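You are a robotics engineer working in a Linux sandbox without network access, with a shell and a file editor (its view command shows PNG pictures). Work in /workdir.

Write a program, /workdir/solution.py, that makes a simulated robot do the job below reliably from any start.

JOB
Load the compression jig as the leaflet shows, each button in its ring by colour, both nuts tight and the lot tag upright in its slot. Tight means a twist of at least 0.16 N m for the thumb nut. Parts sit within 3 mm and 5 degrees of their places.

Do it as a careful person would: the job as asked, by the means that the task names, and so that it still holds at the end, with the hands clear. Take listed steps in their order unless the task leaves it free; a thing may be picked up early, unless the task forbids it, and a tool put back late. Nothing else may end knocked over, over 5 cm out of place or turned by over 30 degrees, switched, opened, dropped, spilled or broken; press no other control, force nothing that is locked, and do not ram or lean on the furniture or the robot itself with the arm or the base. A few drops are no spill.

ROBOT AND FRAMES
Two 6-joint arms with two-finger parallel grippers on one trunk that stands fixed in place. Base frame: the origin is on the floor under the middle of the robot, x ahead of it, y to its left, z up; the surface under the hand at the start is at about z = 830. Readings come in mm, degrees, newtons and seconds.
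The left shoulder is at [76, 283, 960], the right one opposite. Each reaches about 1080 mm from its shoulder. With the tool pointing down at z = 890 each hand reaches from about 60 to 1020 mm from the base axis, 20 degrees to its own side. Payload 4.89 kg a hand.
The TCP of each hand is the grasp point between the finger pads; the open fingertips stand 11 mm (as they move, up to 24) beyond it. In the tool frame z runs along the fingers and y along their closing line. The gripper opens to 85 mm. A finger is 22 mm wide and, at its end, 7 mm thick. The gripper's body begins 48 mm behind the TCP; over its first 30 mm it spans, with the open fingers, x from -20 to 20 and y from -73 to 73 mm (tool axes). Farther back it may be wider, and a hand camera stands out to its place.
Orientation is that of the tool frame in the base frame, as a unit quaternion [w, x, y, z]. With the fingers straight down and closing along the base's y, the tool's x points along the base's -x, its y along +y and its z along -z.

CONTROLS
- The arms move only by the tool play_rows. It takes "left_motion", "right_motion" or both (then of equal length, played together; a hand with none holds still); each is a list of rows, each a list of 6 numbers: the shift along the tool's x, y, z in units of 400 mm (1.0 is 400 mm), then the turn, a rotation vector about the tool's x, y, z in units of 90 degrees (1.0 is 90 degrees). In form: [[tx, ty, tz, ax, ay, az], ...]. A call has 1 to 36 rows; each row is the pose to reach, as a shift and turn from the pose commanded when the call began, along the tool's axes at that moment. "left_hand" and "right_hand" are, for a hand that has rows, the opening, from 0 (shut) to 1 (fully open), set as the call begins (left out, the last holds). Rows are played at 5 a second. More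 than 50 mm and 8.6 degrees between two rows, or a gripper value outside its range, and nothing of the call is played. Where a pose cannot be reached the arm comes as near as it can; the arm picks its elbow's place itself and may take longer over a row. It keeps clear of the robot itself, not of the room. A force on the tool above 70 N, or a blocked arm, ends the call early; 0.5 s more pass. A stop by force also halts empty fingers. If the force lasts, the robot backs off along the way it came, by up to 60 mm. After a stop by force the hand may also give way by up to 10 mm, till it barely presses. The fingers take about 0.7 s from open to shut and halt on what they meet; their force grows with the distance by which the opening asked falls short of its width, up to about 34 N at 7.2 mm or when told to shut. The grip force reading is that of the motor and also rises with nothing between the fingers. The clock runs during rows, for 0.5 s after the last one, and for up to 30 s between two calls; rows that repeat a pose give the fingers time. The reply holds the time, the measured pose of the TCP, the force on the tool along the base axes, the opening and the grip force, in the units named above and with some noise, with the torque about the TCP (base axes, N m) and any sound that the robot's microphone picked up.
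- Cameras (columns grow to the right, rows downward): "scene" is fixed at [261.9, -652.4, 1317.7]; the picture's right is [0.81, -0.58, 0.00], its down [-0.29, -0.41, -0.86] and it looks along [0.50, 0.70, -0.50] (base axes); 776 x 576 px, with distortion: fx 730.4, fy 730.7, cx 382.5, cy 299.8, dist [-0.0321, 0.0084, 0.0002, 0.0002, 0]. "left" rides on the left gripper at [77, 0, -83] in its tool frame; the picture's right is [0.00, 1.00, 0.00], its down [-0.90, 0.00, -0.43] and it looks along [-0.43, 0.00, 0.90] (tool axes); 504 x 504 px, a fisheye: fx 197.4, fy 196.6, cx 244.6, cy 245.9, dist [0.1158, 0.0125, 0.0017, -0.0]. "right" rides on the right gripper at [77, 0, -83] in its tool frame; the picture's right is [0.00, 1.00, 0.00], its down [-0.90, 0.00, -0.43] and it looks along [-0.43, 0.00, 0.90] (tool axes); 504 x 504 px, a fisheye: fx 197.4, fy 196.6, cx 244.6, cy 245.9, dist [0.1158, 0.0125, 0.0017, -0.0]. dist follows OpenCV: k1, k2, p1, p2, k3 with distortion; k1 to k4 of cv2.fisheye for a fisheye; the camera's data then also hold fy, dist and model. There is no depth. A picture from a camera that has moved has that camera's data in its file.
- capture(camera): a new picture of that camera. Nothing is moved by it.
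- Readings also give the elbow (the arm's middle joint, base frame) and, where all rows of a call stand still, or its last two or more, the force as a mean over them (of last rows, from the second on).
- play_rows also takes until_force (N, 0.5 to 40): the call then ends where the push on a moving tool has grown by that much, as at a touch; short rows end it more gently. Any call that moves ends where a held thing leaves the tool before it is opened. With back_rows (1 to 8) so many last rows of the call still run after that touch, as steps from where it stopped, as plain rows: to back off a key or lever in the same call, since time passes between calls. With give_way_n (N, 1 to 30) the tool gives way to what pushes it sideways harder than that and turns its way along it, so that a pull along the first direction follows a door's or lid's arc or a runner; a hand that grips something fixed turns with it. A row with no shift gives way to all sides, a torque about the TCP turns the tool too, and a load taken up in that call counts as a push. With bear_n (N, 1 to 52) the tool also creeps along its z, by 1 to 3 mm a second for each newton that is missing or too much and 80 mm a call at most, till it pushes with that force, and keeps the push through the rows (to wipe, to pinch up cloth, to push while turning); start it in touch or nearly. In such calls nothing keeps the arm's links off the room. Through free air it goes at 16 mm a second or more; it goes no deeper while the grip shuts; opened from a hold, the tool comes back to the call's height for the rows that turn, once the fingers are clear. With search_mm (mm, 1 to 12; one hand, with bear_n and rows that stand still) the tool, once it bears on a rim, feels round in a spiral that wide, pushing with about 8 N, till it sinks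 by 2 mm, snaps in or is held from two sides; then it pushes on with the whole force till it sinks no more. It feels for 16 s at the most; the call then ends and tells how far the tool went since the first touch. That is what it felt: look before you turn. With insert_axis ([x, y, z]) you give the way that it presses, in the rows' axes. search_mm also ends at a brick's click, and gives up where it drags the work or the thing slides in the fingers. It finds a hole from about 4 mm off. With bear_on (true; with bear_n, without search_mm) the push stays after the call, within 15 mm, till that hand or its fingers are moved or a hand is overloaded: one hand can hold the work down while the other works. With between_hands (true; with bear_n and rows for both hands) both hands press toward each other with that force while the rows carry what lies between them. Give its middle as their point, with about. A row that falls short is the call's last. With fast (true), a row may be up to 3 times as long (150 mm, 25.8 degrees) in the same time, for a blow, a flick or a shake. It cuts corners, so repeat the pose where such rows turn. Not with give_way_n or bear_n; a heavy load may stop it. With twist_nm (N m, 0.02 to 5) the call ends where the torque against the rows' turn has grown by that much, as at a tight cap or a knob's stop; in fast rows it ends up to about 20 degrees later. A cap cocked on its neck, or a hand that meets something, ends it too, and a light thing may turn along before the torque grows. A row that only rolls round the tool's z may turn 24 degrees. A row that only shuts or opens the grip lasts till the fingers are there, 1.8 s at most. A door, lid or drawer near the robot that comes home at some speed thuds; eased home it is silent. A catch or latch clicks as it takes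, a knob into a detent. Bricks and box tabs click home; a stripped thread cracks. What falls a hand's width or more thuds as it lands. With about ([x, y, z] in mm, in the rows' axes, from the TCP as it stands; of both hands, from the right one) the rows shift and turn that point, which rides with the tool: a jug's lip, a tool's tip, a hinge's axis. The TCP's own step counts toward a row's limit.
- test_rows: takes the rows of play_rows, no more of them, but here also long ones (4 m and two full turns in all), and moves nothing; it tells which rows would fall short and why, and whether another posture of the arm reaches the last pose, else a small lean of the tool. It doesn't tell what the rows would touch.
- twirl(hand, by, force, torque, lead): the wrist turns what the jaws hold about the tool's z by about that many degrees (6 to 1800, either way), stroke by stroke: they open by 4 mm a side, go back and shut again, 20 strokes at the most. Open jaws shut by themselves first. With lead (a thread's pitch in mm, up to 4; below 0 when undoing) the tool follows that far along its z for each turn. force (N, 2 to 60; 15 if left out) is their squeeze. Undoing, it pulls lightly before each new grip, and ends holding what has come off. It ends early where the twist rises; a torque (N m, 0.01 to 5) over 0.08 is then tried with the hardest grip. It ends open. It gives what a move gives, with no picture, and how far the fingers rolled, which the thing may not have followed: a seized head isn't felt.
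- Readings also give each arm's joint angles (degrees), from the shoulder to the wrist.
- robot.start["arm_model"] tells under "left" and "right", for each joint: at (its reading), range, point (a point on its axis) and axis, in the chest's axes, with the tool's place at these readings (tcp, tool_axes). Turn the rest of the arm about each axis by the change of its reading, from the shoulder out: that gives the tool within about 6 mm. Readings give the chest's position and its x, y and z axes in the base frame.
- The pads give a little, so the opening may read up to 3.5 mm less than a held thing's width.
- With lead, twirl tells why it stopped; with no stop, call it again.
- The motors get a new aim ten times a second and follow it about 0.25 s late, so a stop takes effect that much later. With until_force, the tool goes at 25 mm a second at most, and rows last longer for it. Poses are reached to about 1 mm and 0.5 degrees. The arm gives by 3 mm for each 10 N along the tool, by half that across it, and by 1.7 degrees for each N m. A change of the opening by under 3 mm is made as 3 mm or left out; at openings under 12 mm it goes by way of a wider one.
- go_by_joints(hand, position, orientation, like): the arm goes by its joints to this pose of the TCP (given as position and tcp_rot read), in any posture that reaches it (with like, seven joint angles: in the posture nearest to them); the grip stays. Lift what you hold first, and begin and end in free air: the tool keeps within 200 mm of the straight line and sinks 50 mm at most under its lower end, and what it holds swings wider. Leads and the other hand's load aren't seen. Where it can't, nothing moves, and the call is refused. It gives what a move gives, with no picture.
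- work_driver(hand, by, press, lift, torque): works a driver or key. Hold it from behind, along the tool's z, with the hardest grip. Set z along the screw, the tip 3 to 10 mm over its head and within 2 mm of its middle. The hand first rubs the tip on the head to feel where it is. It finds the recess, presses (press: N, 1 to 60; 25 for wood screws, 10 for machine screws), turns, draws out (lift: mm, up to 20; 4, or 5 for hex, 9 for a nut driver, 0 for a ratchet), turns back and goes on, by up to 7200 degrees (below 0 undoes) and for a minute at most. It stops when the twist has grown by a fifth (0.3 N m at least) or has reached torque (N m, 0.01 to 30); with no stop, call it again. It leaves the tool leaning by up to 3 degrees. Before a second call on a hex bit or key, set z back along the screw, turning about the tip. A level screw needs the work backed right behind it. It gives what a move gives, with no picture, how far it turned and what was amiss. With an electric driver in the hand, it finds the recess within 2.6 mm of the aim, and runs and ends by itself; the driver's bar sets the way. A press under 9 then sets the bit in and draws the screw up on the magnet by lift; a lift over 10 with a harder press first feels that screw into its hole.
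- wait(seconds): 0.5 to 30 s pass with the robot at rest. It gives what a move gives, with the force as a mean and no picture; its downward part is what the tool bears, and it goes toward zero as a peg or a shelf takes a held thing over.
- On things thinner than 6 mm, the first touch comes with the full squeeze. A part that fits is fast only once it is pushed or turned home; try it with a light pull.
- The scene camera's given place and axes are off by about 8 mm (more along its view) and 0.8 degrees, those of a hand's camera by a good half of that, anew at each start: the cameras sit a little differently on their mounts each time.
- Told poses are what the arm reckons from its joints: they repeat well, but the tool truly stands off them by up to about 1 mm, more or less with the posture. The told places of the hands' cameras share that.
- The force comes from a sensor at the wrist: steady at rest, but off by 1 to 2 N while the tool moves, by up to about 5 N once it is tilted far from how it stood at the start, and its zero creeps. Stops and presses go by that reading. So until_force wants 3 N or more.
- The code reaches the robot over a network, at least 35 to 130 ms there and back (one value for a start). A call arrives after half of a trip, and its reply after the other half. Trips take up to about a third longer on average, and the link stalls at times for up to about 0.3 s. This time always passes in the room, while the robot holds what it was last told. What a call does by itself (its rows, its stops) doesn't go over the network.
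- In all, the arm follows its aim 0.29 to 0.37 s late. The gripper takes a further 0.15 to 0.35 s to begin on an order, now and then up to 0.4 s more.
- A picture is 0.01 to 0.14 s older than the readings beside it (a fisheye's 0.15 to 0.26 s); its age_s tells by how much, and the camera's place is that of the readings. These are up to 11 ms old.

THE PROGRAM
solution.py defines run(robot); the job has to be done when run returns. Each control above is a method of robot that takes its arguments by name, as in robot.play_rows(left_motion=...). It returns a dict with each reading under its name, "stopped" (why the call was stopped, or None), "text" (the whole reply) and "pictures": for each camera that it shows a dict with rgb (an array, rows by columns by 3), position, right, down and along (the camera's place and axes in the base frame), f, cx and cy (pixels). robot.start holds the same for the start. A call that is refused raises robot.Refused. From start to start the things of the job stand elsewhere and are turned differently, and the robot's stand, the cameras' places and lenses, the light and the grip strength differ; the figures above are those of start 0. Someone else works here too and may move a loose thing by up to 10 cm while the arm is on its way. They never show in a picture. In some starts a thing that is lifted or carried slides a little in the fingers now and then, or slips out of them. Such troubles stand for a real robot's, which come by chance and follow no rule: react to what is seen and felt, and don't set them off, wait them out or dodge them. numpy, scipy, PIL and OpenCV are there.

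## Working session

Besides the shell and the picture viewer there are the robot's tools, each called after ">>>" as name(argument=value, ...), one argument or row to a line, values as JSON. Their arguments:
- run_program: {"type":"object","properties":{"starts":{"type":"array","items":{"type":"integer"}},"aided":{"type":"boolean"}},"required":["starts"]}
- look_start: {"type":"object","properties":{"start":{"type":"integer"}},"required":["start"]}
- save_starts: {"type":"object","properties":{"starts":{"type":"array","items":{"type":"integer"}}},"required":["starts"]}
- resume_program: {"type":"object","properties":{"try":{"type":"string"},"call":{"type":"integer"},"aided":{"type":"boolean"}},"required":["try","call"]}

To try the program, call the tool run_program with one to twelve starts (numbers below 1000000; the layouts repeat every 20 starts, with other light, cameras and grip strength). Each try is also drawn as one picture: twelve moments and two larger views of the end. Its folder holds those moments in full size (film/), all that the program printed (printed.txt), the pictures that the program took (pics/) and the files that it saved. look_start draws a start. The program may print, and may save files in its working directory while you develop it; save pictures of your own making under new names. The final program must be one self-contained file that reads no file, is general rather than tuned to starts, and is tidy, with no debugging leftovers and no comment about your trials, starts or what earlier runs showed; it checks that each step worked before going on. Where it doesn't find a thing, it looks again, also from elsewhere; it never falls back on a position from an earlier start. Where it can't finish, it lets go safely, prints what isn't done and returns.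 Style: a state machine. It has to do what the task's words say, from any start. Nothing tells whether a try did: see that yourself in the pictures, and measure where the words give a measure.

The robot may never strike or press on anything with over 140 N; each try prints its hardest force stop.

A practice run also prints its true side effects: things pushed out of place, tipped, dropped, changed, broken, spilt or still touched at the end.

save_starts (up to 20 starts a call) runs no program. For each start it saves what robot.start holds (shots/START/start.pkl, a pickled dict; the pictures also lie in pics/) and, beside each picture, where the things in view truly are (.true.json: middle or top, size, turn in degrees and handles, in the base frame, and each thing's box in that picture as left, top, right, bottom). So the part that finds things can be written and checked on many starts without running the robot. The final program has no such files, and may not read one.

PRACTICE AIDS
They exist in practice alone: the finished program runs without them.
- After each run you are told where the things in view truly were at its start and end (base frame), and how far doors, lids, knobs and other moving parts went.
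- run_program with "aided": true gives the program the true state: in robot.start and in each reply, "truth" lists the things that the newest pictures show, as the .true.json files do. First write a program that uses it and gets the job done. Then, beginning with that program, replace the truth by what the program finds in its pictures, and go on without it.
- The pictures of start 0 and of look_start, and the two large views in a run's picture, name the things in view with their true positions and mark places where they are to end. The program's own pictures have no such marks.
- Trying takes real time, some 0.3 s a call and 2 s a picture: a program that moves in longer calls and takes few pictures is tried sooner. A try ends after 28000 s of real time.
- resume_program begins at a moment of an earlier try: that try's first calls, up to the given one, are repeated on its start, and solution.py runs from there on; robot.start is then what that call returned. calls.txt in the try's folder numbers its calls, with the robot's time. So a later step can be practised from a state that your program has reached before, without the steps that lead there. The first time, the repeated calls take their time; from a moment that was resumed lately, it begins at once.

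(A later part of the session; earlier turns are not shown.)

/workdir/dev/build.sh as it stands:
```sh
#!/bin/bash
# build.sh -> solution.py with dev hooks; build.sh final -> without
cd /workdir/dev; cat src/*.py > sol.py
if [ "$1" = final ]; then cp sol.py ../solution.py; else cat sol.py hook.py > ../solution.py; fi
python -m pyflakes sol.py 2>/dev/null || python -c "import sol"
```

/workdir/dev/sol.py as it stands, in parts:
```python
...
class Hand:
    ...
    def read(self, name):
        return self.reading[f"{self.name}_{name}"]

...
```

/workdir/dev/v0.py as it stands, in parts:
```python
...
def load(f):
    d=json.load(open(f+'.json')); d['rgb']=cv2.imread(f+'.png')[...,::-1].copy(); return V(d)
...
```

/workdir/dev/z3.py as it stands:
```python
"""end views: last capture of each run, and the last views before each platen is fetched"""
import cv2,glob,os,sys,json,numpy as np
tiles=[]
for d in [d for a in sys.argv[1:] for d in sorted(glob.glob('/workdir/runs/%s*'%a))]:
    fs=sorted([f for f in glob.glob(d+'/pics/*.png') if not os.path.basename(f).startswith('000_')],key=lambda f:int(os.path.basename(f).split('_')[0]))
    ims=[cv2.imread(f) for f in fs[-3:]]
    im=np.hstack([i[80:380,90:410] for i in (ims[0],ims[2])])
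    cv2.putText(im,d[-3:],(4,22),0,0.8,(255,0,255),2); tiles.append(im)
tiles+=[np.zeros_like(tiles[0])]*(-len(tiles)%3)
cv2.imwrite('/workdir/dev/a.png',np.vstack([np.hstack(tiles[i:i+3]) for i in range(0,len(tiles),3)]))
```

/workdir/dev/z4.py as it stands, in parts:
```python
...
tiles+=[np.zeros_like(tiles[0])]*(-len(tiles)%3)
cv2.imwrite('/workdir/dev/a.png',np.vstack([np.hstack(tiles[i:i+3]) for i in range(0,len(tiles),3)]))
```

>>> run_program(
  starts=[14,3],
  aided=true,
)

```text
start 14: the program ran to its end; ended at 183 s after 41 calls; force stops 0; side effects: none; picture: runs/085_start14/film.png
truly, at the start (base frame, mm): compression jig middle [780.0, 0.0, 865.0], turned -90.0 degrees; steel spacer middle [871.0, 18.0, 835.0], turned -82.0 degrees; steel spacer middle [548.0, 80.0, 835.0], turned -80.0 degrees; test button middle [913.0, 242.0, 836.0], turned -167.0 degrees; test button middle [792.0, 229.0, 844.0], turned -89.0 degrees; test button middle [698.0, 391.0, 836.0], turned 9.0 degrees; platen middle [761.0, -239.0, 850.0], turned -89.0 degrees; steel spacer middle [592.0, 104.0, 835.0], turned -45.0 degrees; steel spacer middle [864.0, -50.0, 835.0], turned 102.0 degrees; test button middle [771.0, 123.0, 844.0], turned -79.0 degrees; test button middle [860.0, 202.0, 844.0], turned 23.0 degrees; test button middle [925.0, 346.0, 836.0], turned 25.0 degrees; platen middle [849.0, -237.0, 850.0], turned -89.0 degrees; lot tag middle [860.0, -362.0, 859.0], turned 1.0 degrees; thumb nut middle [595.0, -139.0, 838.0], turned -3.0 degrees; thumb nut middle [712.0, -364.0, 846.0], turned -111.0 degrees
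truly, at the end (base frame, mm): compression jig middle [780.0, 0.0, 865.0], turned -90.0 degrees; steel spacer middle [871.0, 18.0, 835.0], turned -82.0 degrees; steel spacer middle [548.0, 80.0, 835.0], turned -80.0 degrees; test button middle [913.0, 242.0, 836.0], turned -167.0 degrees; test button middle [792.0, 229.0, 844.0], turned -89.0 degrees; test button middle [698.0, 391.0, 836.0], turned 9.0 degrees; platen middle [761.0, -239.0, 850.0], turned -89.0 degrees; steel spacer middle [592.0, 104.0, 835.0], turned -45.0 degrees; steel spacer middle [864.0, -50.0, 835.0], turned 102.0 degrees; test button middle [771.0, 123.0, 844.0], turned -79.0 degrees; test button middle [860.0, 202.0, 844.0], turned 23.0 degrees; test button middle [925.0, 346.0, 836.0], turned 25.0 degrees; platen middle [849.0, -237.0, 850.0], turned -89.0 degrees; lot tag middle [860.0, -362.0, 859.0], turned 1.0 degrees; thumb nut middle [595.0, -139.0, 838.0], turned -3.0 degrees; thumb nut middle [712.0, -364.0, 846.0], turned -111.0 degrees
left 0/0: pose 0 joints 0 yaw 0; 110/0: pose 110 joints 110 yaw 110; -110/0: pose -110 joints -110 yaw -110; 90/0: pose 90 joints 90 yaw 90; -90/0: pose -90 joints -90 yaw -90; 112/0: pose 111 joints 111 yaw 111; -112/0: pose -1 joints -1 yaw -1; 90/25: pose 84 joints 84 yaw 84; -90/-25: pose -90 joints -89 yaw -90; 0/40: pose -1 joints -5 yaw -1; 100/0: pose 100 joints 100 yaw 100; -100/0: pose -100 joints -100 yaw -100
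right 0/0: pose -0 joints -0 yaw 0; 110/0: pose 110 joints 110 yaw 110; -110/0: pose -110 joints -110 yaw -110; 90/0: pose 90 joints 90 yaw 90; -90/0: pose -90 joints -90 yaw -90; 112/0: pose 112 joints 112 yaw 112; -112/0: pose -112 joints -112 yaw -112; 90/25: pose 90 joints 88 yaw 90; -90/-25: pose -90 joints -92 yaw -90; 0/40: pose 0 joints 4 yaw 0; 100/0: pose 100 joints 100 yaw 100; -100/0: pose -100 joints -100 yaw -100

start 3: the program ran to its end; ended at 173 s after 41 calls; force stops 0; side effects: none; picture: runs/085_start3/film.png
truly, at the start (base frame, mm): compression jig middle [715.0, 61.0, 865.0], turned -13.0 degrees; steel spacer middle [570.0, 194.0, 835.0], turned 132.0 degrees; steel spacer middle [649.0, 217.0, 843.0], turned -133.0 degrees; test button middle [773.0, 329.0, 844.0], turned 163.0 degrees; test button middle [704.0, 317.0, 844.0], turned -100.0 degrees; test button middle [609.0, 390.0, 836.0], turned 112.0 degrees; platen middle [720.0, -151.0, 850.0], turned -92.0 degrees; steel spacer middle [575.0, 254.0, 835.0], turned 94.0 degrees; steel spacer middle [675.0, 435.0, 835.0], turned -18.0 degrees; test button middle [732.0, 197.0, 844.0], turned -176.0 degrees; test button middle [824.0, 184.0, 844.0], turned 31.0 degrees; test button middle [887.0, 363.0, 836.0], turned -179.0 degrees; platen middle [808.0, -155.0, 850.0], turned -92.0 degrees; lot tag middle [811.0, -280.0, 859.0], turned -2.0 degrees; thumb nut middle [556.0, -210.0, 838.0], turned -155.0 degrees; thumb nut middle [617.0, -293.0, 838.0], turned -84.0 degrees
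truly, at the end (base frame, mm): compression jig middle [715.0, 61.0, 865.0], turned -13.0 degrees; steel spacer middle [570.0, 194.0, 835.0], turned 132.0 degrees; steel spacer middle [649.0, 217.0, 843.0], turned -133.0 degrees; test button middle [773.0, 329.0, 844.0], turned 163.0 degrees; test button middle [704.0, 317.0, 844.0], turned -100.0 degrees; test button middle [609.0, 390.0, 836.0], turned 112.0 degrees; platen middle [720.0, -151.0, 850.0], turned -92.0 degrees; steel spacer middle [575.0, 254.0, 835.0], turned 94.0 degrees; steel spacer middle [675.0, 435.0, 835.0], turned -18.0 degrees; test button middle [732.0, 197.0, 844.0], turned -176.0 degrees; test button middle [824.0, 184.0, 844.0], turned 31.0 degrees; test button middle [887.0, 363.0, 836.0], turned -179.0 degrees; platen middle [808.0, -155.0, 850.0], turned -92.0 degrees; lot tag middle [811.0, -280.0, 859.0], turned -2.0 degrees; thumb nut middle [556.0, -210.0, 838.0], turned -155.0 degrees; thumb nut middle [617.0, -293.0, 838.0], turned -84.0 degrees
left 0/0: pose -0 joints 0 yaw 0; 110/0: pose 110 joints 110 yaw 110; -110/0: pose -110 joints -110 yaw -110; 90/0: pose 90 joints 90 yaw 90; -90/0: pose -90 joints -90 yaw -90; 112/0: pose 77 joints 77 yaw 77; -112/0: pose 75 joints 75 yaw 75; 90/25: pose 90 joints 91 yaw 90; -90/-25: pose -90 joints -89 yaw -90; 0/40: pose -0 joints -4 yaw -0; 100/0: pose 100 joints 100 yaw 100; -100/0: pose -100 joints -100 yaw -100
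right 0/0: pose -0 joints -0 yaw 0; 110/0: pose 110 joints 110 yaw 110; -110/0: pose -110 joints -110 yaw -110; 90/0: pose 90 joints 90 yaw 90; -90/0: pose -90 joints -90 yaw -90; 112/0: pose 112 joints 112 yaw 112; -112/0: pose -112 joints -112 yaw -112; 90/25: pose 90 joints 88 yaw 90; -90/-25: pose -90 joints -92 yaw -90; 0/40: pose 0 joints 4 yaw 0; 100/0: pose 100 joints 100 yaw 100; -100/0: pose -100 joints -100 yaw -100
```

```bash
cd /workdir && dev/build.sh final; awk 'length>118{print FILENAME": "FNR": "length}' solution.py; md5sum solution.py; cp -r dev/src dev/src_086; diff -r dev/src dev/src_079
```

```text
ffee23a2adf2863ad976fbe7e3ca866d  solution.py
diff -r dev/src/e_round.py dev/src_079/e_round.py
249,252c249,252
<     places.sort(key=lambda place: -place[0])
<     for strength, kind, point, view in places:
<         agreeing = [v for _, k, p, v in places if k is kind and v is not view and gap(point, p) < 14]
<         if not agreeing or any(k is kind and gap(point, p) < 9 for k, p in tried):
---
>     for _, kind, point, view in sorted(places, key=lambda place: -place[0]):
>         if any(k is kind and gap(point, p) < 9 for k, p in tried):
>             continue
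>         if not any(k is kind and v is not view and gap(point, p) < 14 for _, k, p, v in places):
258,263c258,260
<         if len(showing) < 2:
<             continue
<         part = identify_round(showing, point, bench, (kind,)) if kind.round else identify_tag(showing, point, bench)
<         if part is None and kind is SPACER and strength > 0.5 and not bench.on_jig(point):
<             part = identify_round([view, agreeing[0]], point, bench, (kind,))  # its mirroring spoils some views
<         found.append(part)
---
>         if len(showing) >= 2:
>             found.append(identify_round(showing, point, bench, (kind,)) if kind.round
>                          else identify_tag(showing, point, bench))
diff -r dev/src/g_hand.py dev/src_079/g_hand.py
39,45d38
<     def yaw(self):
<         """The tool's yaw, counted on past a half turn as far as the wrist is wound."""
<         shoulder, *_, wrist = self.read("joint angles")
<         wound = self.side * (wrist - shoulder)
<         return wound + wrap(self.pose.yaw - wound)
< 
<     @property
111c104
<         """Rise to the goal's height or the clear one, and go across; the wrist never turns through its stop."""
---
>         """Rise to the goal's height or the clear one, and go across to the goal."""
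113,114c106,107
<         if abs(goal.yaw - self.yaw) > 150:
<             self.move(Pose.downward(*(self.pose.p + goal.p) / 2, (self.yaw + goal.yaw) / 2), settle=0)
---
>         if abs(goal.yaw - self.pose.yaw) > 150:
>             self.move(Pose.downward(*(self.pose.p + goal.p) / 2, (self.pose.yaw + goal.yaw) / 2), settle=0)
163c156
<         ordered = sorted(yaws, reverse=self.yaw > np.mean(yaws))
---
>         ordered = sorted(yaws, reverse=self.pose.yaw > np.mean(yaws))
diff -r dev/src/h_job.py dev/src_079/h_job.py
184c184
<                        key=lambda pose: (abs(pose.yaw) > YAW_LIMIT + 10, abs(pose.yaw - hand.yaw)))
---
>                        key=lambda pose: abs(wrap(pose.yaw - hand.pose.yaw)))
242c242
<         hand.travel(goal.at_height(self.carrying_height()), settle=1)
---
>         hand.move(goal.at_height(self.carrying_height()))
272c272
<             hand.travel(Pose.downward(*post[:2], hand.pose.p[2]), settle=1)
---
>             hand.move(Pose.downward(*post[:2], hand.pose.p[2]))
291c291
<             hand.travel(Pose.downward(*post[:2], hand.pose.p[2]), settle=1)
---
>             hand.move(Pose.downward(*post[:2], hand.pose.p[2]))
488,491c488
<         """The tool's pose that has a part held like this in its seat, if the hand gets there.
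< 
<         Of two ways round it is the less turned one; where they are much alike, the one nearer to the hand's.
<         """
---
>         """The tool's pose that has a part held like this in its seat, if the hand gets there."""
499c496
<         return min(poses, key=lambda pose: abs(pose.yaw - hand.yaw / 10), default=None)
---
>         return min(poses, key=lambda pose: abs(pose.yaw), default=None)
```

>>> run_program(
  starts=[194,214,163,164,165,166],
)

```text
start 194: the program ran to its end; ended at 1220 s after 395 calls; force stops 0; side effects: none; picture: runs/086_start194/film.png
truly, at the start (base frame, mm): compression jig middle [780.0, 0.0, 865.0], turned -90.0 degrees; steel spacer middle [871.0, 18.0, 835.0], turned -82.0 degrees; steel spacer middle [548.0, 79.0, 835.0], turned -80.0 degrees; test button middle [914.0, 242.0, 836.0], turned -167.0 degrees; test button middle [792.0, 228.0, 844.0], turned -89.0 degrees; test button middle [698.0, 391.0, 836.0], turned 9.0 degrees; platen middle [761.0, -239.0, 850.0], turned -89.0 degrees; steel spacer middle [592.0, 104.0, 835.0], turned -45.0 degrees; steel spacer middle [864.0, -51.0, 835.0], turned 102.0 degrees; test button middle [771.0, 123.0, 844.0], turned -79.0 degrees; test button middle [860.0, 201.0, 844.0], turned 23.0 degrees; test button middle [925.0, 346.0, 836.0], turned 25.0 degrees; platen middle [849.0, -237.0, 850.0], turned -89.0 degrees; lot tag middle [859.0, -362.0, 859.0], turned 1.0 degrees; thumb nut middle [595.0, -139.0, 838.0], turned -3.0 degrees; thumb nut middle [711.0, -365.0, 846.0], turned -111.0 degrees
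truly, at the end (base frame, mm): compression jig middle [780.0, 0.0, 865.0], turned -90.0 degrees; steel spacer middle [780.0, 66.0, 873.0], turned -163.0 degrees; steel spacer middle [780.0, -67.0, 873.0], turned -13.0 degrees; platen middle [780.0, 0.0, 885.0], turned -90.0 degrees; steel spacer middle [780.0, -66.0, 853.0], turned 13.0 degrees; test button middle [779.0, 35.0, 875.0], turned -139.0 degrees; test button middle [780.0, -1.0, 875.0], turned 113.0 degrees; test button middle [779.0, -36.0, 875.0], turned 5.0 degrees; platen middle [780.0, 0.0, 864.0], turned -90.0 degrees; lot tag middle [734.0, 62.0, 869.0], turned 90.0 degrees; thumb nut middle [780.0, 66.0, 898.0], turned -53.0 degrees; thumb nut middle [780.0, -66.0, 898.0], turned 167.0 degrees
white button at +0 mm, 0 mm over the base: the part is not between the fingers

start 214: the program ran to its end; ended at 1301 s after 417 calls; force stops 0; side effects: none; picture: runs/086_start214/film.png
truly, at the start (base frame, mm): compression jig middle [780.0, 0.0, 865.0], turned -90.0 degrees; steel spacer middle [871.0, 18.0, 835.0], turned -82.0 degrees; steel spacer middle [548.0, 79.0, 835.0], turned -80.0 degrees; test button middle [914.0, 242.0, 836.0], turned -167.0 degrees; test button middle [792.0, 228.0, 844.0], turned -89.0 degrees; test button middle [698.0, 391.0, 836.0], turned 9.0 degrees; platen middle [761.0, -239.0, 850.0], turned -89.0 degrees; steel spacer middle [592.0, 104.0, 835.0], turned -45.0 degrees; steel spacer middle [864.0, -51.0, 835.0], turned 102.0 degrees; test button middle [771.0, 123.0, 844.0], turned -79.0 degrees; test button middle [860.0, 201.0, 844.0], turned 23.0 degrees; test button middle [925.0, 346.0, 836.0], turned 25.0 degrees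; platen middle [849.0, -237.0, 850.0], turned -89.0 degrees; lot tag middle [859.0, -362.0, 859.0], turned 1.0 degrees; thumb nut middle [595.0, -139.0, 838.0], turned -3.0 degrees; thumb nut middle [711.0, -365.0, 846.0], turned -111.0 degrees
truly, at the end (base frame, mm): compression jig middle [780.0, 0.0, 865.0], turned -90.0 degrees; steel spacer middle [780.0, -66.0, 873.0], turned 0.0 degrees; platen middle [780.0, 0.0, 885.0], turned -90.0 degrees; steel spacer middle [780.0, 66.0, 873.0], turned 0.0 degrees; steel spacer middle [781.0, -66.0, 853.0], turned -179.0 degrees; test button middle [781.0, 35.0, 875.0], turned -32.0 degrees; test button middle [780.0, -1.0, 875.0], turned 113.0 degrees; test button middle [780.0, -36.0, 875.0], turned -6.0 degrees; platen middle [780.0, 0.0, 864.0], turned -90.0 degrees; lot tag middle [734.0, 61.0, 869.0], turned 90.0 degrees; thumb nut middle [780.0, -66.0, 898.0], turned -53.0 degrees; thumb nut middle [780.0, 66.0, 898.0], turned 159.0 degrees
pink button at -36 mm, 0 mm over the base: the part is not between the fingers
platen at +0 mm, 33 mm over the base: stopped in row 3 (right hand): the held thing left the tool; the commanded pose is now the measured one

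start 163: the program ran to its end; ended at 1155 s after 386 calls; force stops 0; side effects: none; picture: runs/086_start163/film.png
truly, at the start (base frame, mm): compression jig middle [715.0, 61.0, 865.0], turned -13.0 degrees; steel spacer middle [570.0, 194.0, 835.0], turned 132.0 degrees; steel spacer middle [649.0, 217.0, 843.0], turned -133.0 degrees; test button middle [773.0, 329.0, 844.0], turned 163.0 degrees; test button middle [704.0, 317.0, 844.0], turned -100.0 degrees; test button middle [609.0, 390.0, 836.0], turned 112.0 degrees; platen middle [720.0, -151.0, 850.0], turned -92.0 degrees; steel spacer middle [575.0, 254.0, 835.0], turned 94.0 degrees; steel spacer middle [675.0, 435.0, 835.0], turned -18.0 degrees; test button middle [732.0, 197.0, 844.0], turned -176.0 degrees; test button middle [824.0, 184.0, 844.0], turned 31.0 degrees; test button middle [887.0, 363.0, 836.0], turned -179.0 degrees; platen middle [808.0, -155.0, 850.0], turned -92.0 degrees; lot tag middle [811.0, -280.0, 859.0], turned -2.0 degrees; thumb nut middle [556.0, -210.0, 838.0], turned -155.0 degrees; thumb nut middle [617.0, -293.0, 838.0], turned -84.0 degrees
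truly, at the end (base frame, mm): compression jig middle [715.0, 61.0, 865.0], turned -13.0 degrees; steel spacer middle [651.0, 76.0, 853.0], turned 59.0 degrees; steel spacer middle [779.0, 47.0, 873.0], turned 134.0 degrees; test button middle [714.0, 62.0, 854.0], turned -153.0 degrees; test button middle [751.0, 53.0, 854.0], turned 139.0 degrees; platen middle [716.0, 61.0, 885.0], turned 167.0 degrees; steel spacer middle [650.0, 75.0, 873.0], turned 82.0 degrees; steel spacer middle [780.0, 46.0, 853.0], turned 9.0 degrees; test button middle [680.0, 68.0, 875.0], turned -99.0 degrees; test button middle [715.0, 61.0, 875.0], turned -12.0 degrees; test button middle [750.0, 53.0, 875.0], turned 158.0 degrees; platen middle [716.0, 61.0, 864.0], turned 167.0 degrees; lot tag middle [644.0, 30.0, 869.0], turned -13.0 degrees; thumb nut middle [779.0, 46.0, 898.0], turned 165.0 degrees; thumb nut middle [651.0, 76.0, 898.0], turned -79.0 degrees; parts board middle [740.0, 290.0, 834.0], turned -90.0 degrees
spacer at -66 mm, 20 mm over the base: the part is not between the fingers

start 164: the program ran to its end; ended at 1176 s after 390 calls; force stops 0; side effects: none; picture: runs/086_start164/film.png
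truly, at the start (base frame, mm): compression jig middle [628.0, 16.0, 865.0], turned -170.0 degrees; steel spacer middle [559.0, 387.0, 835.0], turned 63.0 degrees; steel spacer middle [611.0, 303.0, 843.0], turned -98.0 degrees; test button middle [737.0, 270.0, 841.0], turned 27.0 degrees; test button middle [587.0, 202.0, 844.0], turned 92.0 degrees; test button middle [726.0, 432.0, 836.0], turned -140.0 degrees; platen middle [604.0, -180.0, 850.0], turned -90.0 degrees; steel spacer middle [772.0, 183.0, 835.0], turned -26.0 degrees; steel spacer middle [377.0, 153.0, 835.0], turned -170.0 degrees; test button middle [677.0, 127.0, 843.0], turned 83.0 degrees; test button middle [726.0, 177.0, 844.0], turned 73.0 degrees; test button middle [736.0, 339.0, 841.0], turned 45.0 degrees; platen middle [692.0, -180.0, 850.0], turned -90.0 degrees; lot tag middle [700.0, -305.0, 859.0], turned 0.0 degrees; thumb nut middle [520.0, -392.0, 838.0], turned 87.0 degrees; thumb nut middle [584.0, -395.0, 838.0], turned -65.0 degrees
truly, at the end (base frame, mm): compression jig middle [628.0, 16.0, 865.0], turned -170.0 degrees; steel spacer middle [563.0, 5.0, 873.0], turned 84.0 degrees; test button middle [664.0, 23.0, 854.0], turned 23.0 degrees; test button middle [628.0, 16.0, 854.0], turned 72.0 degrees; test button middle [593.0, 9.0, 854.0], turned -80.0 degrees; platen middle [628.0, 15.0, 864.0], turned 10.0 degrees; steel spacer middle [693.0, 28.0, 873.0], turned -46.0 degrees; steel spacer middle [563.0, 4.0, 853.0], turned 150.0 degrees; test button middle [663.0, 22.0, 875.0], turned -169.0 degrees; test button middle [628.0, 15.0, 875.0], turned 14.0 degrees; test button middle [593.0, 10.0, 875.0], turned 58.0 degrees; platen middle [628.0, 16.0,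 885.0], turned 10.0 degrees; lot tag middle [680.0, 73.0, 869.0], turned 10.0 degrees; thumb nut middle [693.0, 28.0, 898.0], turned 68.0 degrees; thumb nut middle [563.0, 4.0, 898.0], turned -84.0 degrees; parts board middle [636.0, 240.0, 834.0], turned -87.0 degrees

start 165: the program ran to its end; ended at 1058 s after 340 calls; force stops 0; side effects: none; picture: runs/086_start165/film.png
truly, at the start (base frame, mm): compression jig middle [548.0, 27.0, 865.0], turned -171.0 degrees; steel spacer middle [682.0, 219.0, 835.0], turned 119.0 degrees; steel spacer middle [713.0, 124.0, 835.0], turned 133.0 degrees; test button middle [571.0, 289.0, 844.0], turned -69.0 degrees; test button middle [514.0, 260.0, 844.0], turned -146.0 degrees; test button middle [660.0, 434.0, 836.0], turned -87.0 degrees; platen middle [563.0, -194.0, 850.0], turned -83.0 degrees; steel spacer middle [707.0, 65.0, 835.0], turned 41.0 degrees; steel spacer middle [469.0, 347.0, 843.0], turned 51.0 degrees; test button middle [542.0, 208.0, 844.0], turned -69.0 degrees; test button middle [594.0, 228.0, 844.0], turned -69.0 degrees; test button middle [518.0, 376.0, 844.0], turned -145.0 degrees; platen middle [650.0, -182.0, 850.0], turned -83.0 degrees; lot tag middle [674.0, -305.0, 859.0], turned 7.0 degrees; thumb nut middle [376.0, -157.0, 838.0], turned -52.0 degrees; thumb nut middle [673.0, -405.0, 838.0], turned 89.0 degrees
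truly, at the end (base frame, mm): compression jig middle [548.0, 27.0, 865.0], turned -171.0 degrees; steel spacer middle [482.0, 17.0, 873.0], turned 113.0 degrees; test button middle [584.0, 32.0, 854.0], turned -91.0 degrees; test button middle [548.0, 27.0, 854.0], turned -116.0 degrees; test button middle [512.0, 22.0, 854.0], turned -118.0 degrees; platen middle [548.0, 27.0, 885.0], turned 9.0 degrees; steel spacer middle [613.0, 37.0, 873.0], turned 51.0 degrees; test button middle [584.0, 32.0, 875.0], turned -50.0 degrees; test button middle [549.0, 27.0, 875.0], turned -70.0 degrees; test button middle [513.0, 22.0, 875.0], turned -166.0 degrees; platen middle [549.0, 27.0, 864.0], turned 9.0 degrees; lot tag middle [602.0, 82.0, 869.0], turned 9.0 degrees; thumb nut middle [483.0, 17.0, 898.0], turned -118.0 degrees; thumb nut middle [613.0, 37.0, 898.0], turned 19.0 degrees; parts board middle [512.0, 266.0, 834.0], turned -69.0 degrees; parts board middle [602.0, -214.0, 840.0], turned -83.0 degrees

start 166: the program ran to its end; ended at 1295 s after 428 calls; force stops 0; side effects: none; picture: runs/086_start166/film.png
truly, at the start (base frame, mm): compression jig middle [780.0, 100.0, 865.0], turned -90.0 degrees; steel spacer middle [870.0, 131.0, 835.0], turned 20.0 degrees; steel spacer middle [629.0, 400.0, 835.0], turned 162.0 degrees; test button middle [834.0, 316.0, 844.0], turned -91.0 degrees; test button middle [778.0, 317.0, 844.0], turned -91.0 degrees; test button middle [664.0, 344.0, 840.0], turned 38.0 degrees; platen middle [753.0, -130.0, 850.0], turned -84.0 degrees; steel spacer middle [899.0, 210.0, 835.0], turned -105.0 degrees; steel spacer middle [603.0, 62.0, 835.0], turned -85.0 degrees; test button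 middle [756.0, 231.0, 844.0], turned -6.0 degrees; test button middle [809.0, 249.0, 844.0], turned -115.0 degrees; test button middle [802.0, 430.0, 843.0], turned 9.0 degrees; platen middle [841.0, -121.0, 850.0], turned -84.0 degrees; lot tag middle [861.0, -245.0, 859.0], turned 6.0 degrees; thumb nut middle [701.0, -272.0, 842.0], turned 113.0 degrees; thumb nut middle [665.0, -343.0, 838.0], turned -180.0 degrees
truly, at the end (base frame, mm): compression jig middle [780.0, 100.0, 865.0], turned -90.0 degrees; platen middle [780.0, 100.0, 864.0], turned -90.0 degrees; steel spacer middle [779.0, 34.0, 853.0], turned -45.0 degrees; steel spacer middle [780.0, 34.0, 873.0], turned -45.0 degrees; platen middle [781.0, 100.0, 885.0], turned -90.0 degrees; lot tag middle [734.0, 161.0, 869.0], turned 90.0 degrees; thumb nut middle [780.0, 34.0, 898.0], turned 14.0 degrees; thumb nut middle [780.0, 166.0, 898.0], turned -108.0 degrees; parts board middle [770.0, 317.0, 834.0], turned -91.0 degrees
blue button at +36 mm, 0 mm over the base: the part is not between the fingers
```

```bash
cd /workdir
python - <<'EOF'
s=open('dev/z4.py').read()
import re
s=re.sub(r"J=\{.*\}\n","def jig(n):\n    T=json.load(open('/workdir/shots/%d/pics/000_scene.true.json'%(n%20)))['things']\n    return [t for t in T if t['name']=='compression jig'][0]['centre'][:2]\n",s)
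s=s.replace("J[n]","jig(n)").replace("dev/a.png","dev/b.png")
open('dev/z4.py','w').write(s)
EOF
python dev/z3.py 086; python dev/z4.py 086
```

```text
163 8 [45, 50, 55, 60, 78, 83, 88, 93]
164 8 [40, 45, 50, 55, 70, 75, 84, 89]
165 8 [36, 41, 46, 51, 62, 67, 72, 77]
166 10 [30, 31, 44, 49, 63, 68, 79, 84, 93, 98]
194 10 [30, 31, 46, 58, 63, 68, 81, 86, 91, 96]
214 10 [30, 31, 55, 60, 65, 70, 83, 88, 93, 105]
```

View /workdir/dev/a.png

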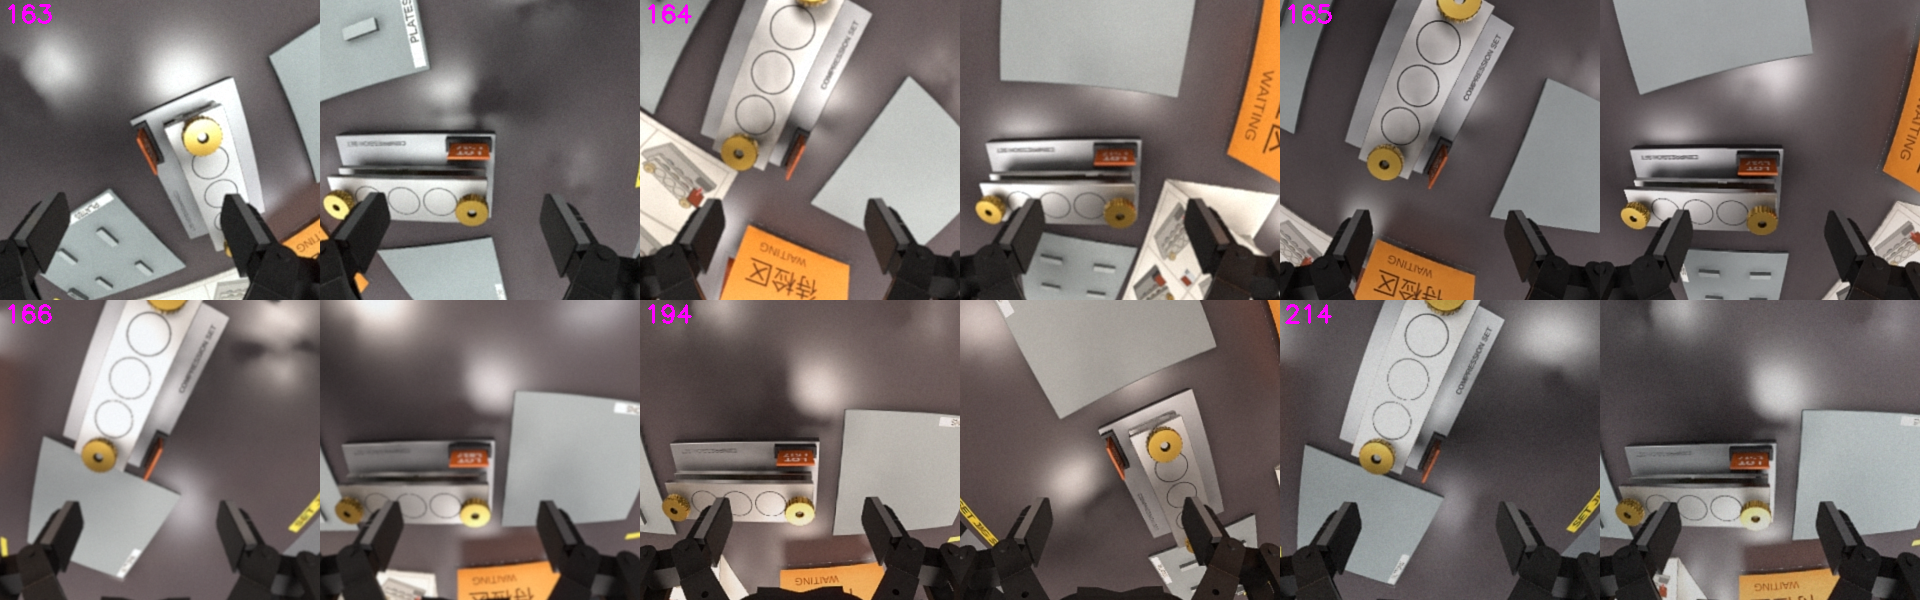

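View /workdir/dev/b.png

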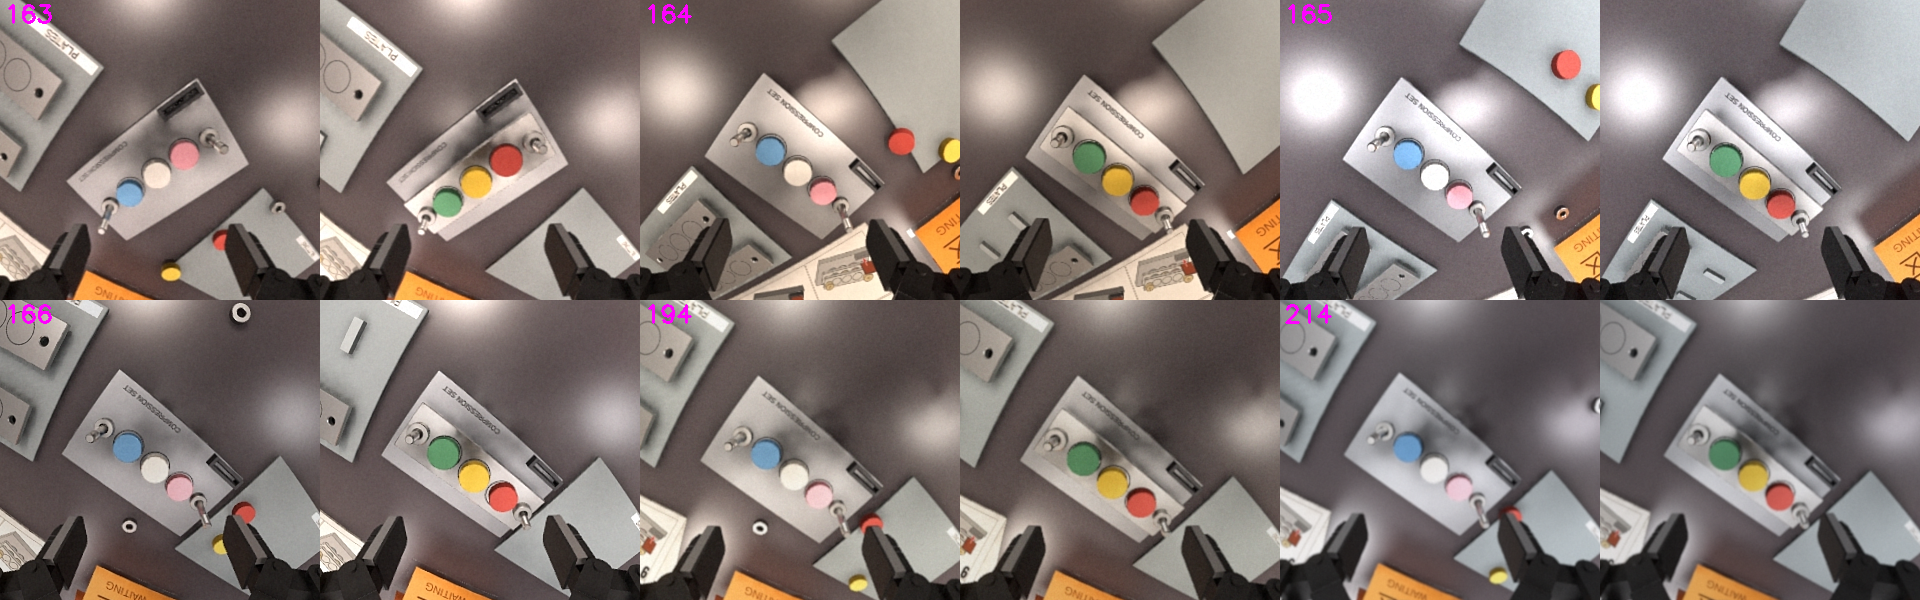

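>>> run_program(
  starts=[167,168,169,170,171,172],
)

```text
start 167: the program ran to its end; ended at 1261 s after 416 calls; force stops 0; side effects: none; picture: runs/087_start167/film.png
truly, at the start (base frame, mm): compression jig middle [780.0, 50.0, 865.0], turned -90.0 degrees; steel spacer middle [779.0, 449.0, 835.0], turned -89.0 degrees; steel spacer middle [891.0, 126.0, 835.0], turned 168.0 degrees; test button middle [854.0, 290.0, 844.0], turned -90.0 degrees; test button middle [745.0, 255.0, 844.0], turned -32.0 degrees; test button middle [749.0, 332.0, 844.0], turned 89.0 degrees; platen middle [783.0, -163.0, 850.0], turned -91.0 degrees; steel spacer middle [690.0, 295.0, 840.0], turned -90.0 degrees; steel spacer middle [653.0, 315.0, 835.0], turned -174.0 degrees; test button middle [718.0, 187.0, 844.0], turned 146.0 degrees; test button middle [845.0, 203.0, 844.0], turned -24.0 degrees; test button middle [939.0, 336.0, 836.0], turned 15.0 degrees; platen middle [871.0, -164.0, 850.0], turned -91.0 degrees; lot tag middle [878.0, -289.0, 859.0], turned -1.0 degrees; thumb nut middle [679.0, -296.0, 838.0], turned -144.0 degrees; thumb nut middle [771.0, -403.0, 838.0], turned 65.0 degrees
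truly, at the end (base frame, mm): compression jig middle [780.0, 50.0, 865.0], turned -90.0 degrees; steel spacer middle [780.0, 116.0, 853.0], turned -149.0 degrees; platen middle [780.0, 51.0, 885.0], turned -90.0 degrees; steel spacer middle [780.0, 116.0, 873.0], turned -105.0 degrees; test button middle [780.0, 85.0, 875.0], turned 67.0 degrees; test button middle [780.0, 50.0, 875.0], turned -34.0 degrees; test button middle [781.0, 15.0, 875.0], turned 85.0 degrees; platen middle [780.0, 51.0, 864.0], turned -90.0 degrees; lot tag middle [734.0, 113.0, 869.0], turned -90.0 degrees; thumb nut middle [780.0, -16.0, 898.0], turned 176.0 degrees; thumb nut middle [780.0, 116.0, 898.0], turned 126.0 degrees; parts board middle [790.0, 290.0, 834.0], turned -90.0 degrees
spacer at +66 mm, 0 mm over the base: the part is not between the fingers

start 168: the program ran to its end; ended at 1147 s after 367 calls; force stops 0; side effects: none; picture: runs/087_start168/film.png
truly, at the start (base frame, mm): compression jig middle [708.0, 97.0, 865.0], turned 57.0 degrees; steel spacer middle [868.0, 100.0, 835.0], turned -38.0 degrees; steel spacer middle [532.0, 207.0, 835.0], turned 30.0 degrees; test button middle [843.0, 382.0, 844.0], turned -99.0 degrees; test button middle [770.0, 363.0, 844.0], turned -90.0 degrees; test button middle [804.0, 520.0, 836.0], turned 172.0 degrees; platen middle [738.0, -175.0, 850.0], turned -89.0 degrees; steel spacer middle [725.0, 420.0, 843.0], turned -107.0 degrees; steel spacer middle [475.0, 335.0, 835.0], turned -17.0 degrees; test button middle [770.0, 298.0, 844.0], turned -90.0 degrees; test button middle [843.0, 211.0, 836.0], turned -63.0 degrees; test button middle [818.0, 445.0, 844.0], turned -100.0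 degrees; platen middle [826.0, -174.0, 850.0], turned -89.0 degrees; lot tag middle [836.0, -299.0, 859.0], turned 1.0 degrees; thumb nut middle [538.0, -209.0, 838.0], turned 92.0 degrees; thumb nut middle [718.0, -306.0, 846.0], turned -123.0 degrees
truly, at the end (base frame, mm): compression jig middle [708.0, 97.0, 865.0], turned 57.0 degrees; steel spacer middle [673.0, 42.0, 873.0], turned 10.0 degrees; steel spacer middle [744.0, 152.0, 853.0], turned 48.0 degrees; test button middle [689.0, 66.0, 854.0], turned 48.0 degrees; test button middle [708.0, 96.0, 854.0], turned -32.0 degrees; test button middle [727.0, 128.0, 854.0], turned -131.0 degrees; platen middle [708.0, 96.0, 885.0], turned 57.0 degrees; steel spacer middle [744.0, 152.0, 873.0], turned -49.0 degrees; steel spacer middle [673.0, 41.0, 853.0], turned 42.0 degrees; test button middle [689.0, 67.0, 875.0], turned -52.0 degrees; test button middle [708.0, 97.0, 875.0], turned -35.0 degrees; test button middle [728.0, 128.0, 875.0], turned -112.0 degrees; platen middle [708.0, 97.0, 864.0], turned 57.0 degrees; lot tag middle [714.0, 20.0, 869.0], turned 57.0 degrees; thumb nut middle [672.0, 41.0, 898.0], turned 52.0 degrees; thumb nut middle [744.0, 153.0, 898.0], turned 42.0 degrees

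start 169: the program ran to its end; ended at 1079 s after 340 calls; force stops 0; side effects: none; picture: runs/087_start169/film.png
truly, at the start (base frame, mm): compression jig middle [728.0, 83.0, 865.0], turned -88.0 degrees; steel spacer middle [616.0, 189.0, 835.0], turned -77.0 degrees; steel spacer middle [630.0, 108.0, 835.0], turned -55.0 degrees; test button middle [774.0, 338.0, 844.0], turned 127.0 degrees; test button middle [720.0, 340.0, 844.0], turned -94.0 degrees; test button middle [559.0, 385.0, 836.0], turned -133.0 degrees; platen middle [604.0, -126.0, 850.0], turned -90.0 degrees; steel spacer middle [818.0, 284.0, 835.0], turned -96.0 degrees; steel spacer middle [475.0, 157.0, 835.0], turned -145.0 degrees; test button middle [698.0, 275.0, 844.0], turned -90.0 degrees; test button middle [774.0, 277.0, 844.0], turned -176.0 degrees; test button middle [670.0, 537.0, 836.0], turned -16.0 degrees; platen middle [692.0, -125.0, 850.0], turned -90.0 degrees; lot tag middle [701.0, -250.0, 859.0], turned 0.0 degrees; thumb nut middle [481.0, -170.0, 838.0], turned -95.0 degrees; thumb nut middle [742.0, -343.0, 838.0], turned 30.0 degrees
truly, at the end (base frame, mm): compression jig middle [728.0, 83.0, 865.0], turned -88.0 degrees; steel spacer middle [730.0, 17.0, 853.0], turned -25.0 degrees; steel spacer middle [730.0, 17.0, 873.0], turned -142.0 degrees; test button middle [728.0, 82.0, 854.0], turned 168.0 degrees; test button middle [729.0, 46.0, 854.0], turned 139.0 degrees; platen middle [729.0, 83.0, 864.0], turned -88.0 degrees; steel spacer middle [726.0, 149.0, 873.0], turned 156.0 degrees; steel spacer middle [726.0, 149.0, 853.0], turned -103.0 degrees; test button middle [727.0, 119.0, 875.0], turned -178.0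 degrees; test button middle [729.0, 83.0, 875.0], turned -164.0 degrees; test button middle [730.0, 46.0, 875.0], turned -84.0 degrees; platen middle [729.0, 83.0, 885.0], turned -88.0 degrees; lot tag middle [680.0, 143.0, 869.0], turned -88.0 degrees; thumb nut middle [725.0, 149.0, 898.0], turned -144.0 degrees; thumb nut middle [730.0, 17.0, 898.0], turned 14.0 degrees; parts board middle [690.0, 340.0, 834.0], turned -90.0 degrees

start 170: the program ran to its end; ended at 1296 s after 438 calls; force stops 0; side effects: none; picture: runs/087_start170/film.png
truly, at the start (base frame, mm): compression jig middle [780.0, 100.0, 865.0], turned -90.0 degrees; steel spacer middle [844.0, 234.0, 843.0], turned -99.0 degrees; steel spacer middle [873.0, 48.0, 835.0], turned -77.0 degrees; test button middle [864.0, 350.0, 844.0], turned -179.0 degrees; test button middle [751.0, 395.0, 844.0], turned 75.0 degrees; test button middle [688.0, 442.0, 841.0], turned 148.0 degrees; platen middle [722.0, -117.0, 850.0], turned -92.0 degrees; steel spacer middle [700.0, 207.0, 835.0], turned 2.0 degrees; steel spacer middle [624.0, 102.0, 835.0], turned 44.0 degrees; test button middle [799.0, 224.0, 842.0], turned 30.0 degrees; test button middle [892.0, 275.0, 842.0], turned 49.0 degrees; test button middle [858.0, 483.0, 836.0], turned -153.0 degrees; platen middle [810.0, -121.0, 850.0], turned -92.0 degrees; lot tag middle [813.0, -246.0, 859.0], turned -2.0 degrees; thumb nut middle [591.0, -263.0, 838.0], turned -63.0 degrees; thumb nut middle [873.0, -326.0, 838.0], turned 123.0 degrees
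truly, at the end (base frame, mm): compression jig middle [780.0, 100.0, 865.0], turned -90.0 degrees; steel spacer middle [780.0, 34.0, 873.0], turned -10.0 degrees; platen middle [780.0, 100.0, 885.0], turned -90.0 degrees; steel spacer middle [780.0, 35.0, 853.0], turned 32.0 degrees; platen middle [781.0, 100.0, 864.0], turned -90.0 degrees; lot tag middle [734.0, 162.0, 869.0], turned 90.0 degrees; thumb nut middle [780.0, 166.0, 898.0], turned -128.0 degrees; thumb nut middle [780.0, 34.0, 898.0], turned 88.0 degrees; parts board middle [790.0, 340.0, 834.0], turned -90.0 degrees
red button at -36 mm, 20 mm over the base: stopped in row 3 (left hand): the held thing left the tool; the commanded pose is now the measured one

start 171: the program ran to its end; ended at 1116 s after 363 calls; force stops 0; side effects: none; picture: runs/087_start171/film.png
truly, at the start (base frame, mm): compression jig middle [626.0, 73.0, 865.0], turned -179.0 degrees; steel spacer middle [697.0, 362.0, 835.0], turned -23.0 degrees; steel spacer middle [707.0, 159.0, 835.0], turned -104.0 degrees; test button middle [699.0, 265.0, 836.0], turned 68.0 degrees; test button middle [567.0, 267.0, 844.0], turned 120.0 degrees; test button middle [530.0, 462.0, 836.0], turned -44.0 degrees; platen middle [567.0, -198.0, 850.0], turned -88.0 degrees; steel spacer middle [473.0, 330.0, 843.0], turned 14.0 degrees; steel spacer middle [384.0, 97.0, 835.0], turned -137.0 degrees; test button middle [567.0, 220.0, 844.0], turned -89.0 degrees; test button middle [623.0, 220.0, 844.0], turned -89.0 degrees; test button middle [624.0, 487.0, 836.0], turned -116.0 degrees; platen middle [655.0, -194.0, 850.0], turned -88.0 degrees; lot tag middle [668.0, -319.0, 859.0], turned 2.0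 degrees; thumb nut middle [466.0, -268.0, 838.0], turned 34.0 degrees; thumb nut middle [676.0, -424.0, 838.0], turned 122.0 degrees
truly, at the end (base frame, mm): compression jig middle [626.0, 73.0, 865.0], turned -179.0 degrees; steel spacer middle [560.0, 72.0, 853.0], turned -43.0 degrees; test button middle [589.0, 73.0, 854.0], turned -13.0 degrees; platen middle [626.0, 73.0, 885.0], turned 0.0 degrees; steel spacer middle [692.0, 74.0, 873.0], turned 105.0 degrees; steel spacer middle [560.0, 73.0, 873.0], turned -144.0 degrees; test button middle [662.0, 74.0, 875.0], turned -108.0 degrees; test button middle [626.0, 73.0, 875.0], turned -89.0 degrees; test button middle [589.0, 73.0, 875.0], turned -86.0 degrees; platen middle [626.0, 73.0, 864.0], turned 0.0 degrees; lot tag middle [687.0, 120.0, 869.0], turned 1.0 degrees; thumb nut middle [560.0, 73.0, 898.0], turned -6.0 degrees; thumb nut middle [692.0, 74.0, 898.0], turned 93.0 degrees; parts board middle [558.0, 285.0, 834.0], turned -89.0 degrees; parts board middle [604.0, -222.0, 840.0], turned -88.0 degrees
spacer at +66 mm, 20 mm over the base: stopped in row 3 (left hand): the held thing left the tool; the commanded pose is now the measured one

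start 172: the program ran to its end; ended at 1282 s after 419 calls; force stops 0; side effects: none; picture: runs/087_start172/film.png
truly, at the start (base frame, mm): compression jig middle [649.0, -2.0, 865.0], turned 88.0 degrees; steel spacer middle [503.0, 361.0, 835.0], turned 114.0 degrees; steel spacer middle [694.0, 358.0, 839.0], turned 155.0 degrees; test button middle [754.0, 240.0, 844.0], turned -90.0 degrees; test button middle [604.0, 235.0, 844.0], turned 162.0 degrees; test button middle [624.0, 422.0, 836.0], turned 142.0 degrees; platen middle [654.0, -230.0, 850.0], turned -90.0 degrees; steel spacer middle [636.0, 124.0, 839.0], turned -1.0 degrees; steel spacer middle [786.0, 76.0, 835.0], turned -127.0 degrees; test button middle [589.0, 160.0, 842.0], turned 50.0 degrees; test button middle [754.0, 175.0, 844.0], turned -90.0 degrees; test button middle [817.0, 369.0, 836.0], turned 168.0 degrees; platen middle [742.0, -230.0, 850.0], turned -90.0 degrees; lot tag middle [750.0, -355.0, 859.0], turned 0.0 degrees; thumb nut middle [536.0, -258.0, 838.0], turned 145.0 degrees; thumb nut middle [722.0, -447.0, 838.0], turned 162.0 degrees
truly, at the end (base frame, mm): compression jig middle [649.0, -2.0, 865.0], turned 88.0 degrees; steel spacer middle [650.0, 64.0, 853.0], turned 52.0 degrees; steel spacer middle [651.0, 64.0, 873.0], turned -62.0 degrees; test button middle [648.0, -37.0, 854.0], turned -43.0 degrees; test button middle [648.0, -1.0, 854.0], turned 170.0 degrees; test button middle [650.0, 34.0, 854.0], turned -120.0 degrees; platen middle [649.0, -2.0, 885.0], turned -92.0 degrees; steel spacer middle [647.0, -68.0, 873.0], turned -11.0 degrees; steel spacer middle [647.0, -68.0, 853.0], turned -39.0 degrees;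 test button middle [648.0, -38.0, 875.0], turned 134.0 degrees; test button middle [649.0, -2.0, 875.0], turned -12.0 degrees; test button middle [650.0, 35.0, 875.0], turned -154.0 degrees; platen middle [649.0, -2.0, 864.0], turned -92.0 degrees; lot tag middle [693.0, -66.0, 869.0], turned 88.0 degrees; thumb nut middle [647.0, -68.0, 898.0], turned 105.0 degrees; thumb nut middle [651.0, 64.0, 898.0], turned 154.0 degrees
pink button at -36 mm, 0 mm over the base: the part is not between the fingers
```

```bash
cd /workdir
md5sum solution.py runs/086_start*/solution.py runs/087_start*/solution.py | cut -c1-32 | sort | uniq -c
python dev/z3.py 087; python dev/z4.py 087
for d in runs/086_start* runs/087_start*; do echo "$d: $(cat $d/printed.txt | cut -c1-110 | tr '\n' '|')"; done
grep -n "open(\|pickle\|truth\|import " solution.py; grep -n "print(" solution.py
```

```text
     13 ffee23a2adf2863ad976fbe7e3ca866d
167 8 [51, 56, 61, 66, 81, 86, 91, 96]
168 8 [40, 45, 50, 55, 68, 73, 78, 83]
169 8 [36, 41, 46, 51, 62, 67, 72, 77]
170 8 [44, 49, 58, 63, 87, 96, 101, 106]
171 8 [36, 41, 46, 51, 69, 74, 79, 84]
172 8 [43, 52, 57, 62, 85, 90, 95, 100]
runs/086_start163: spacer at -66 mm, 20 mm over the base: the part is not between the fingers|
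runs/086_start164: 
runs/086_start165: 
runs/086_start166: blue button at +36 mm, 0 mm over the base: the part is not between the fingers|
runs/086_start194: white button at +0 mm, 0 mm over the base: the part is not between the fingers|
runs/086_start214: pink button at -36 mm, 0 mm over the base: the part is not between the fingers|platen at +0 mm, 33 mm over the base: stopped in row 3 (right hand): the held thing left the tool; the command|
runs/087_start167: spacer at +66 mm, 0 mm over the base: the part is not between the fingers|
runs/087_start168: 
runs/087_start169: 
runs/087_start170: red button at -36 mm, 20 mm over the base: stopped in row 3 (left hand): the held thing left the tool; the com|
runs/087_start171: spacer at +66 mm, 20 mm over the base: stopped in row 3 (left hand): the held thing left the tool; the command|
runs/087_start172: pink button at -36 mm, 0 mm over the base: the part is not between the fingers|
8:import contextlib
9:import functools
10:import itertools
11:from collections import Counter
12:from dataclasses import dataclass, field
13:from enum import Enum, auto
15:import cv2
16:import numpy as np
17:from scipy.spatial.transform import Rotation
1363:                print(f"{self.step or 'survey'}: giving up at {state.name}")
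1368:                print(f"{self.step or 'survey'}: {setback}")
1585:        print(f"{self.step}: it does not come tight")
1604:        print(f"{self.step}: it does not come off")
1624:            print(f"{other}: it does not sit right")
1665:                print(f"While clearing away: {setback}")
1668:                print(f"Not done: {step}")
```

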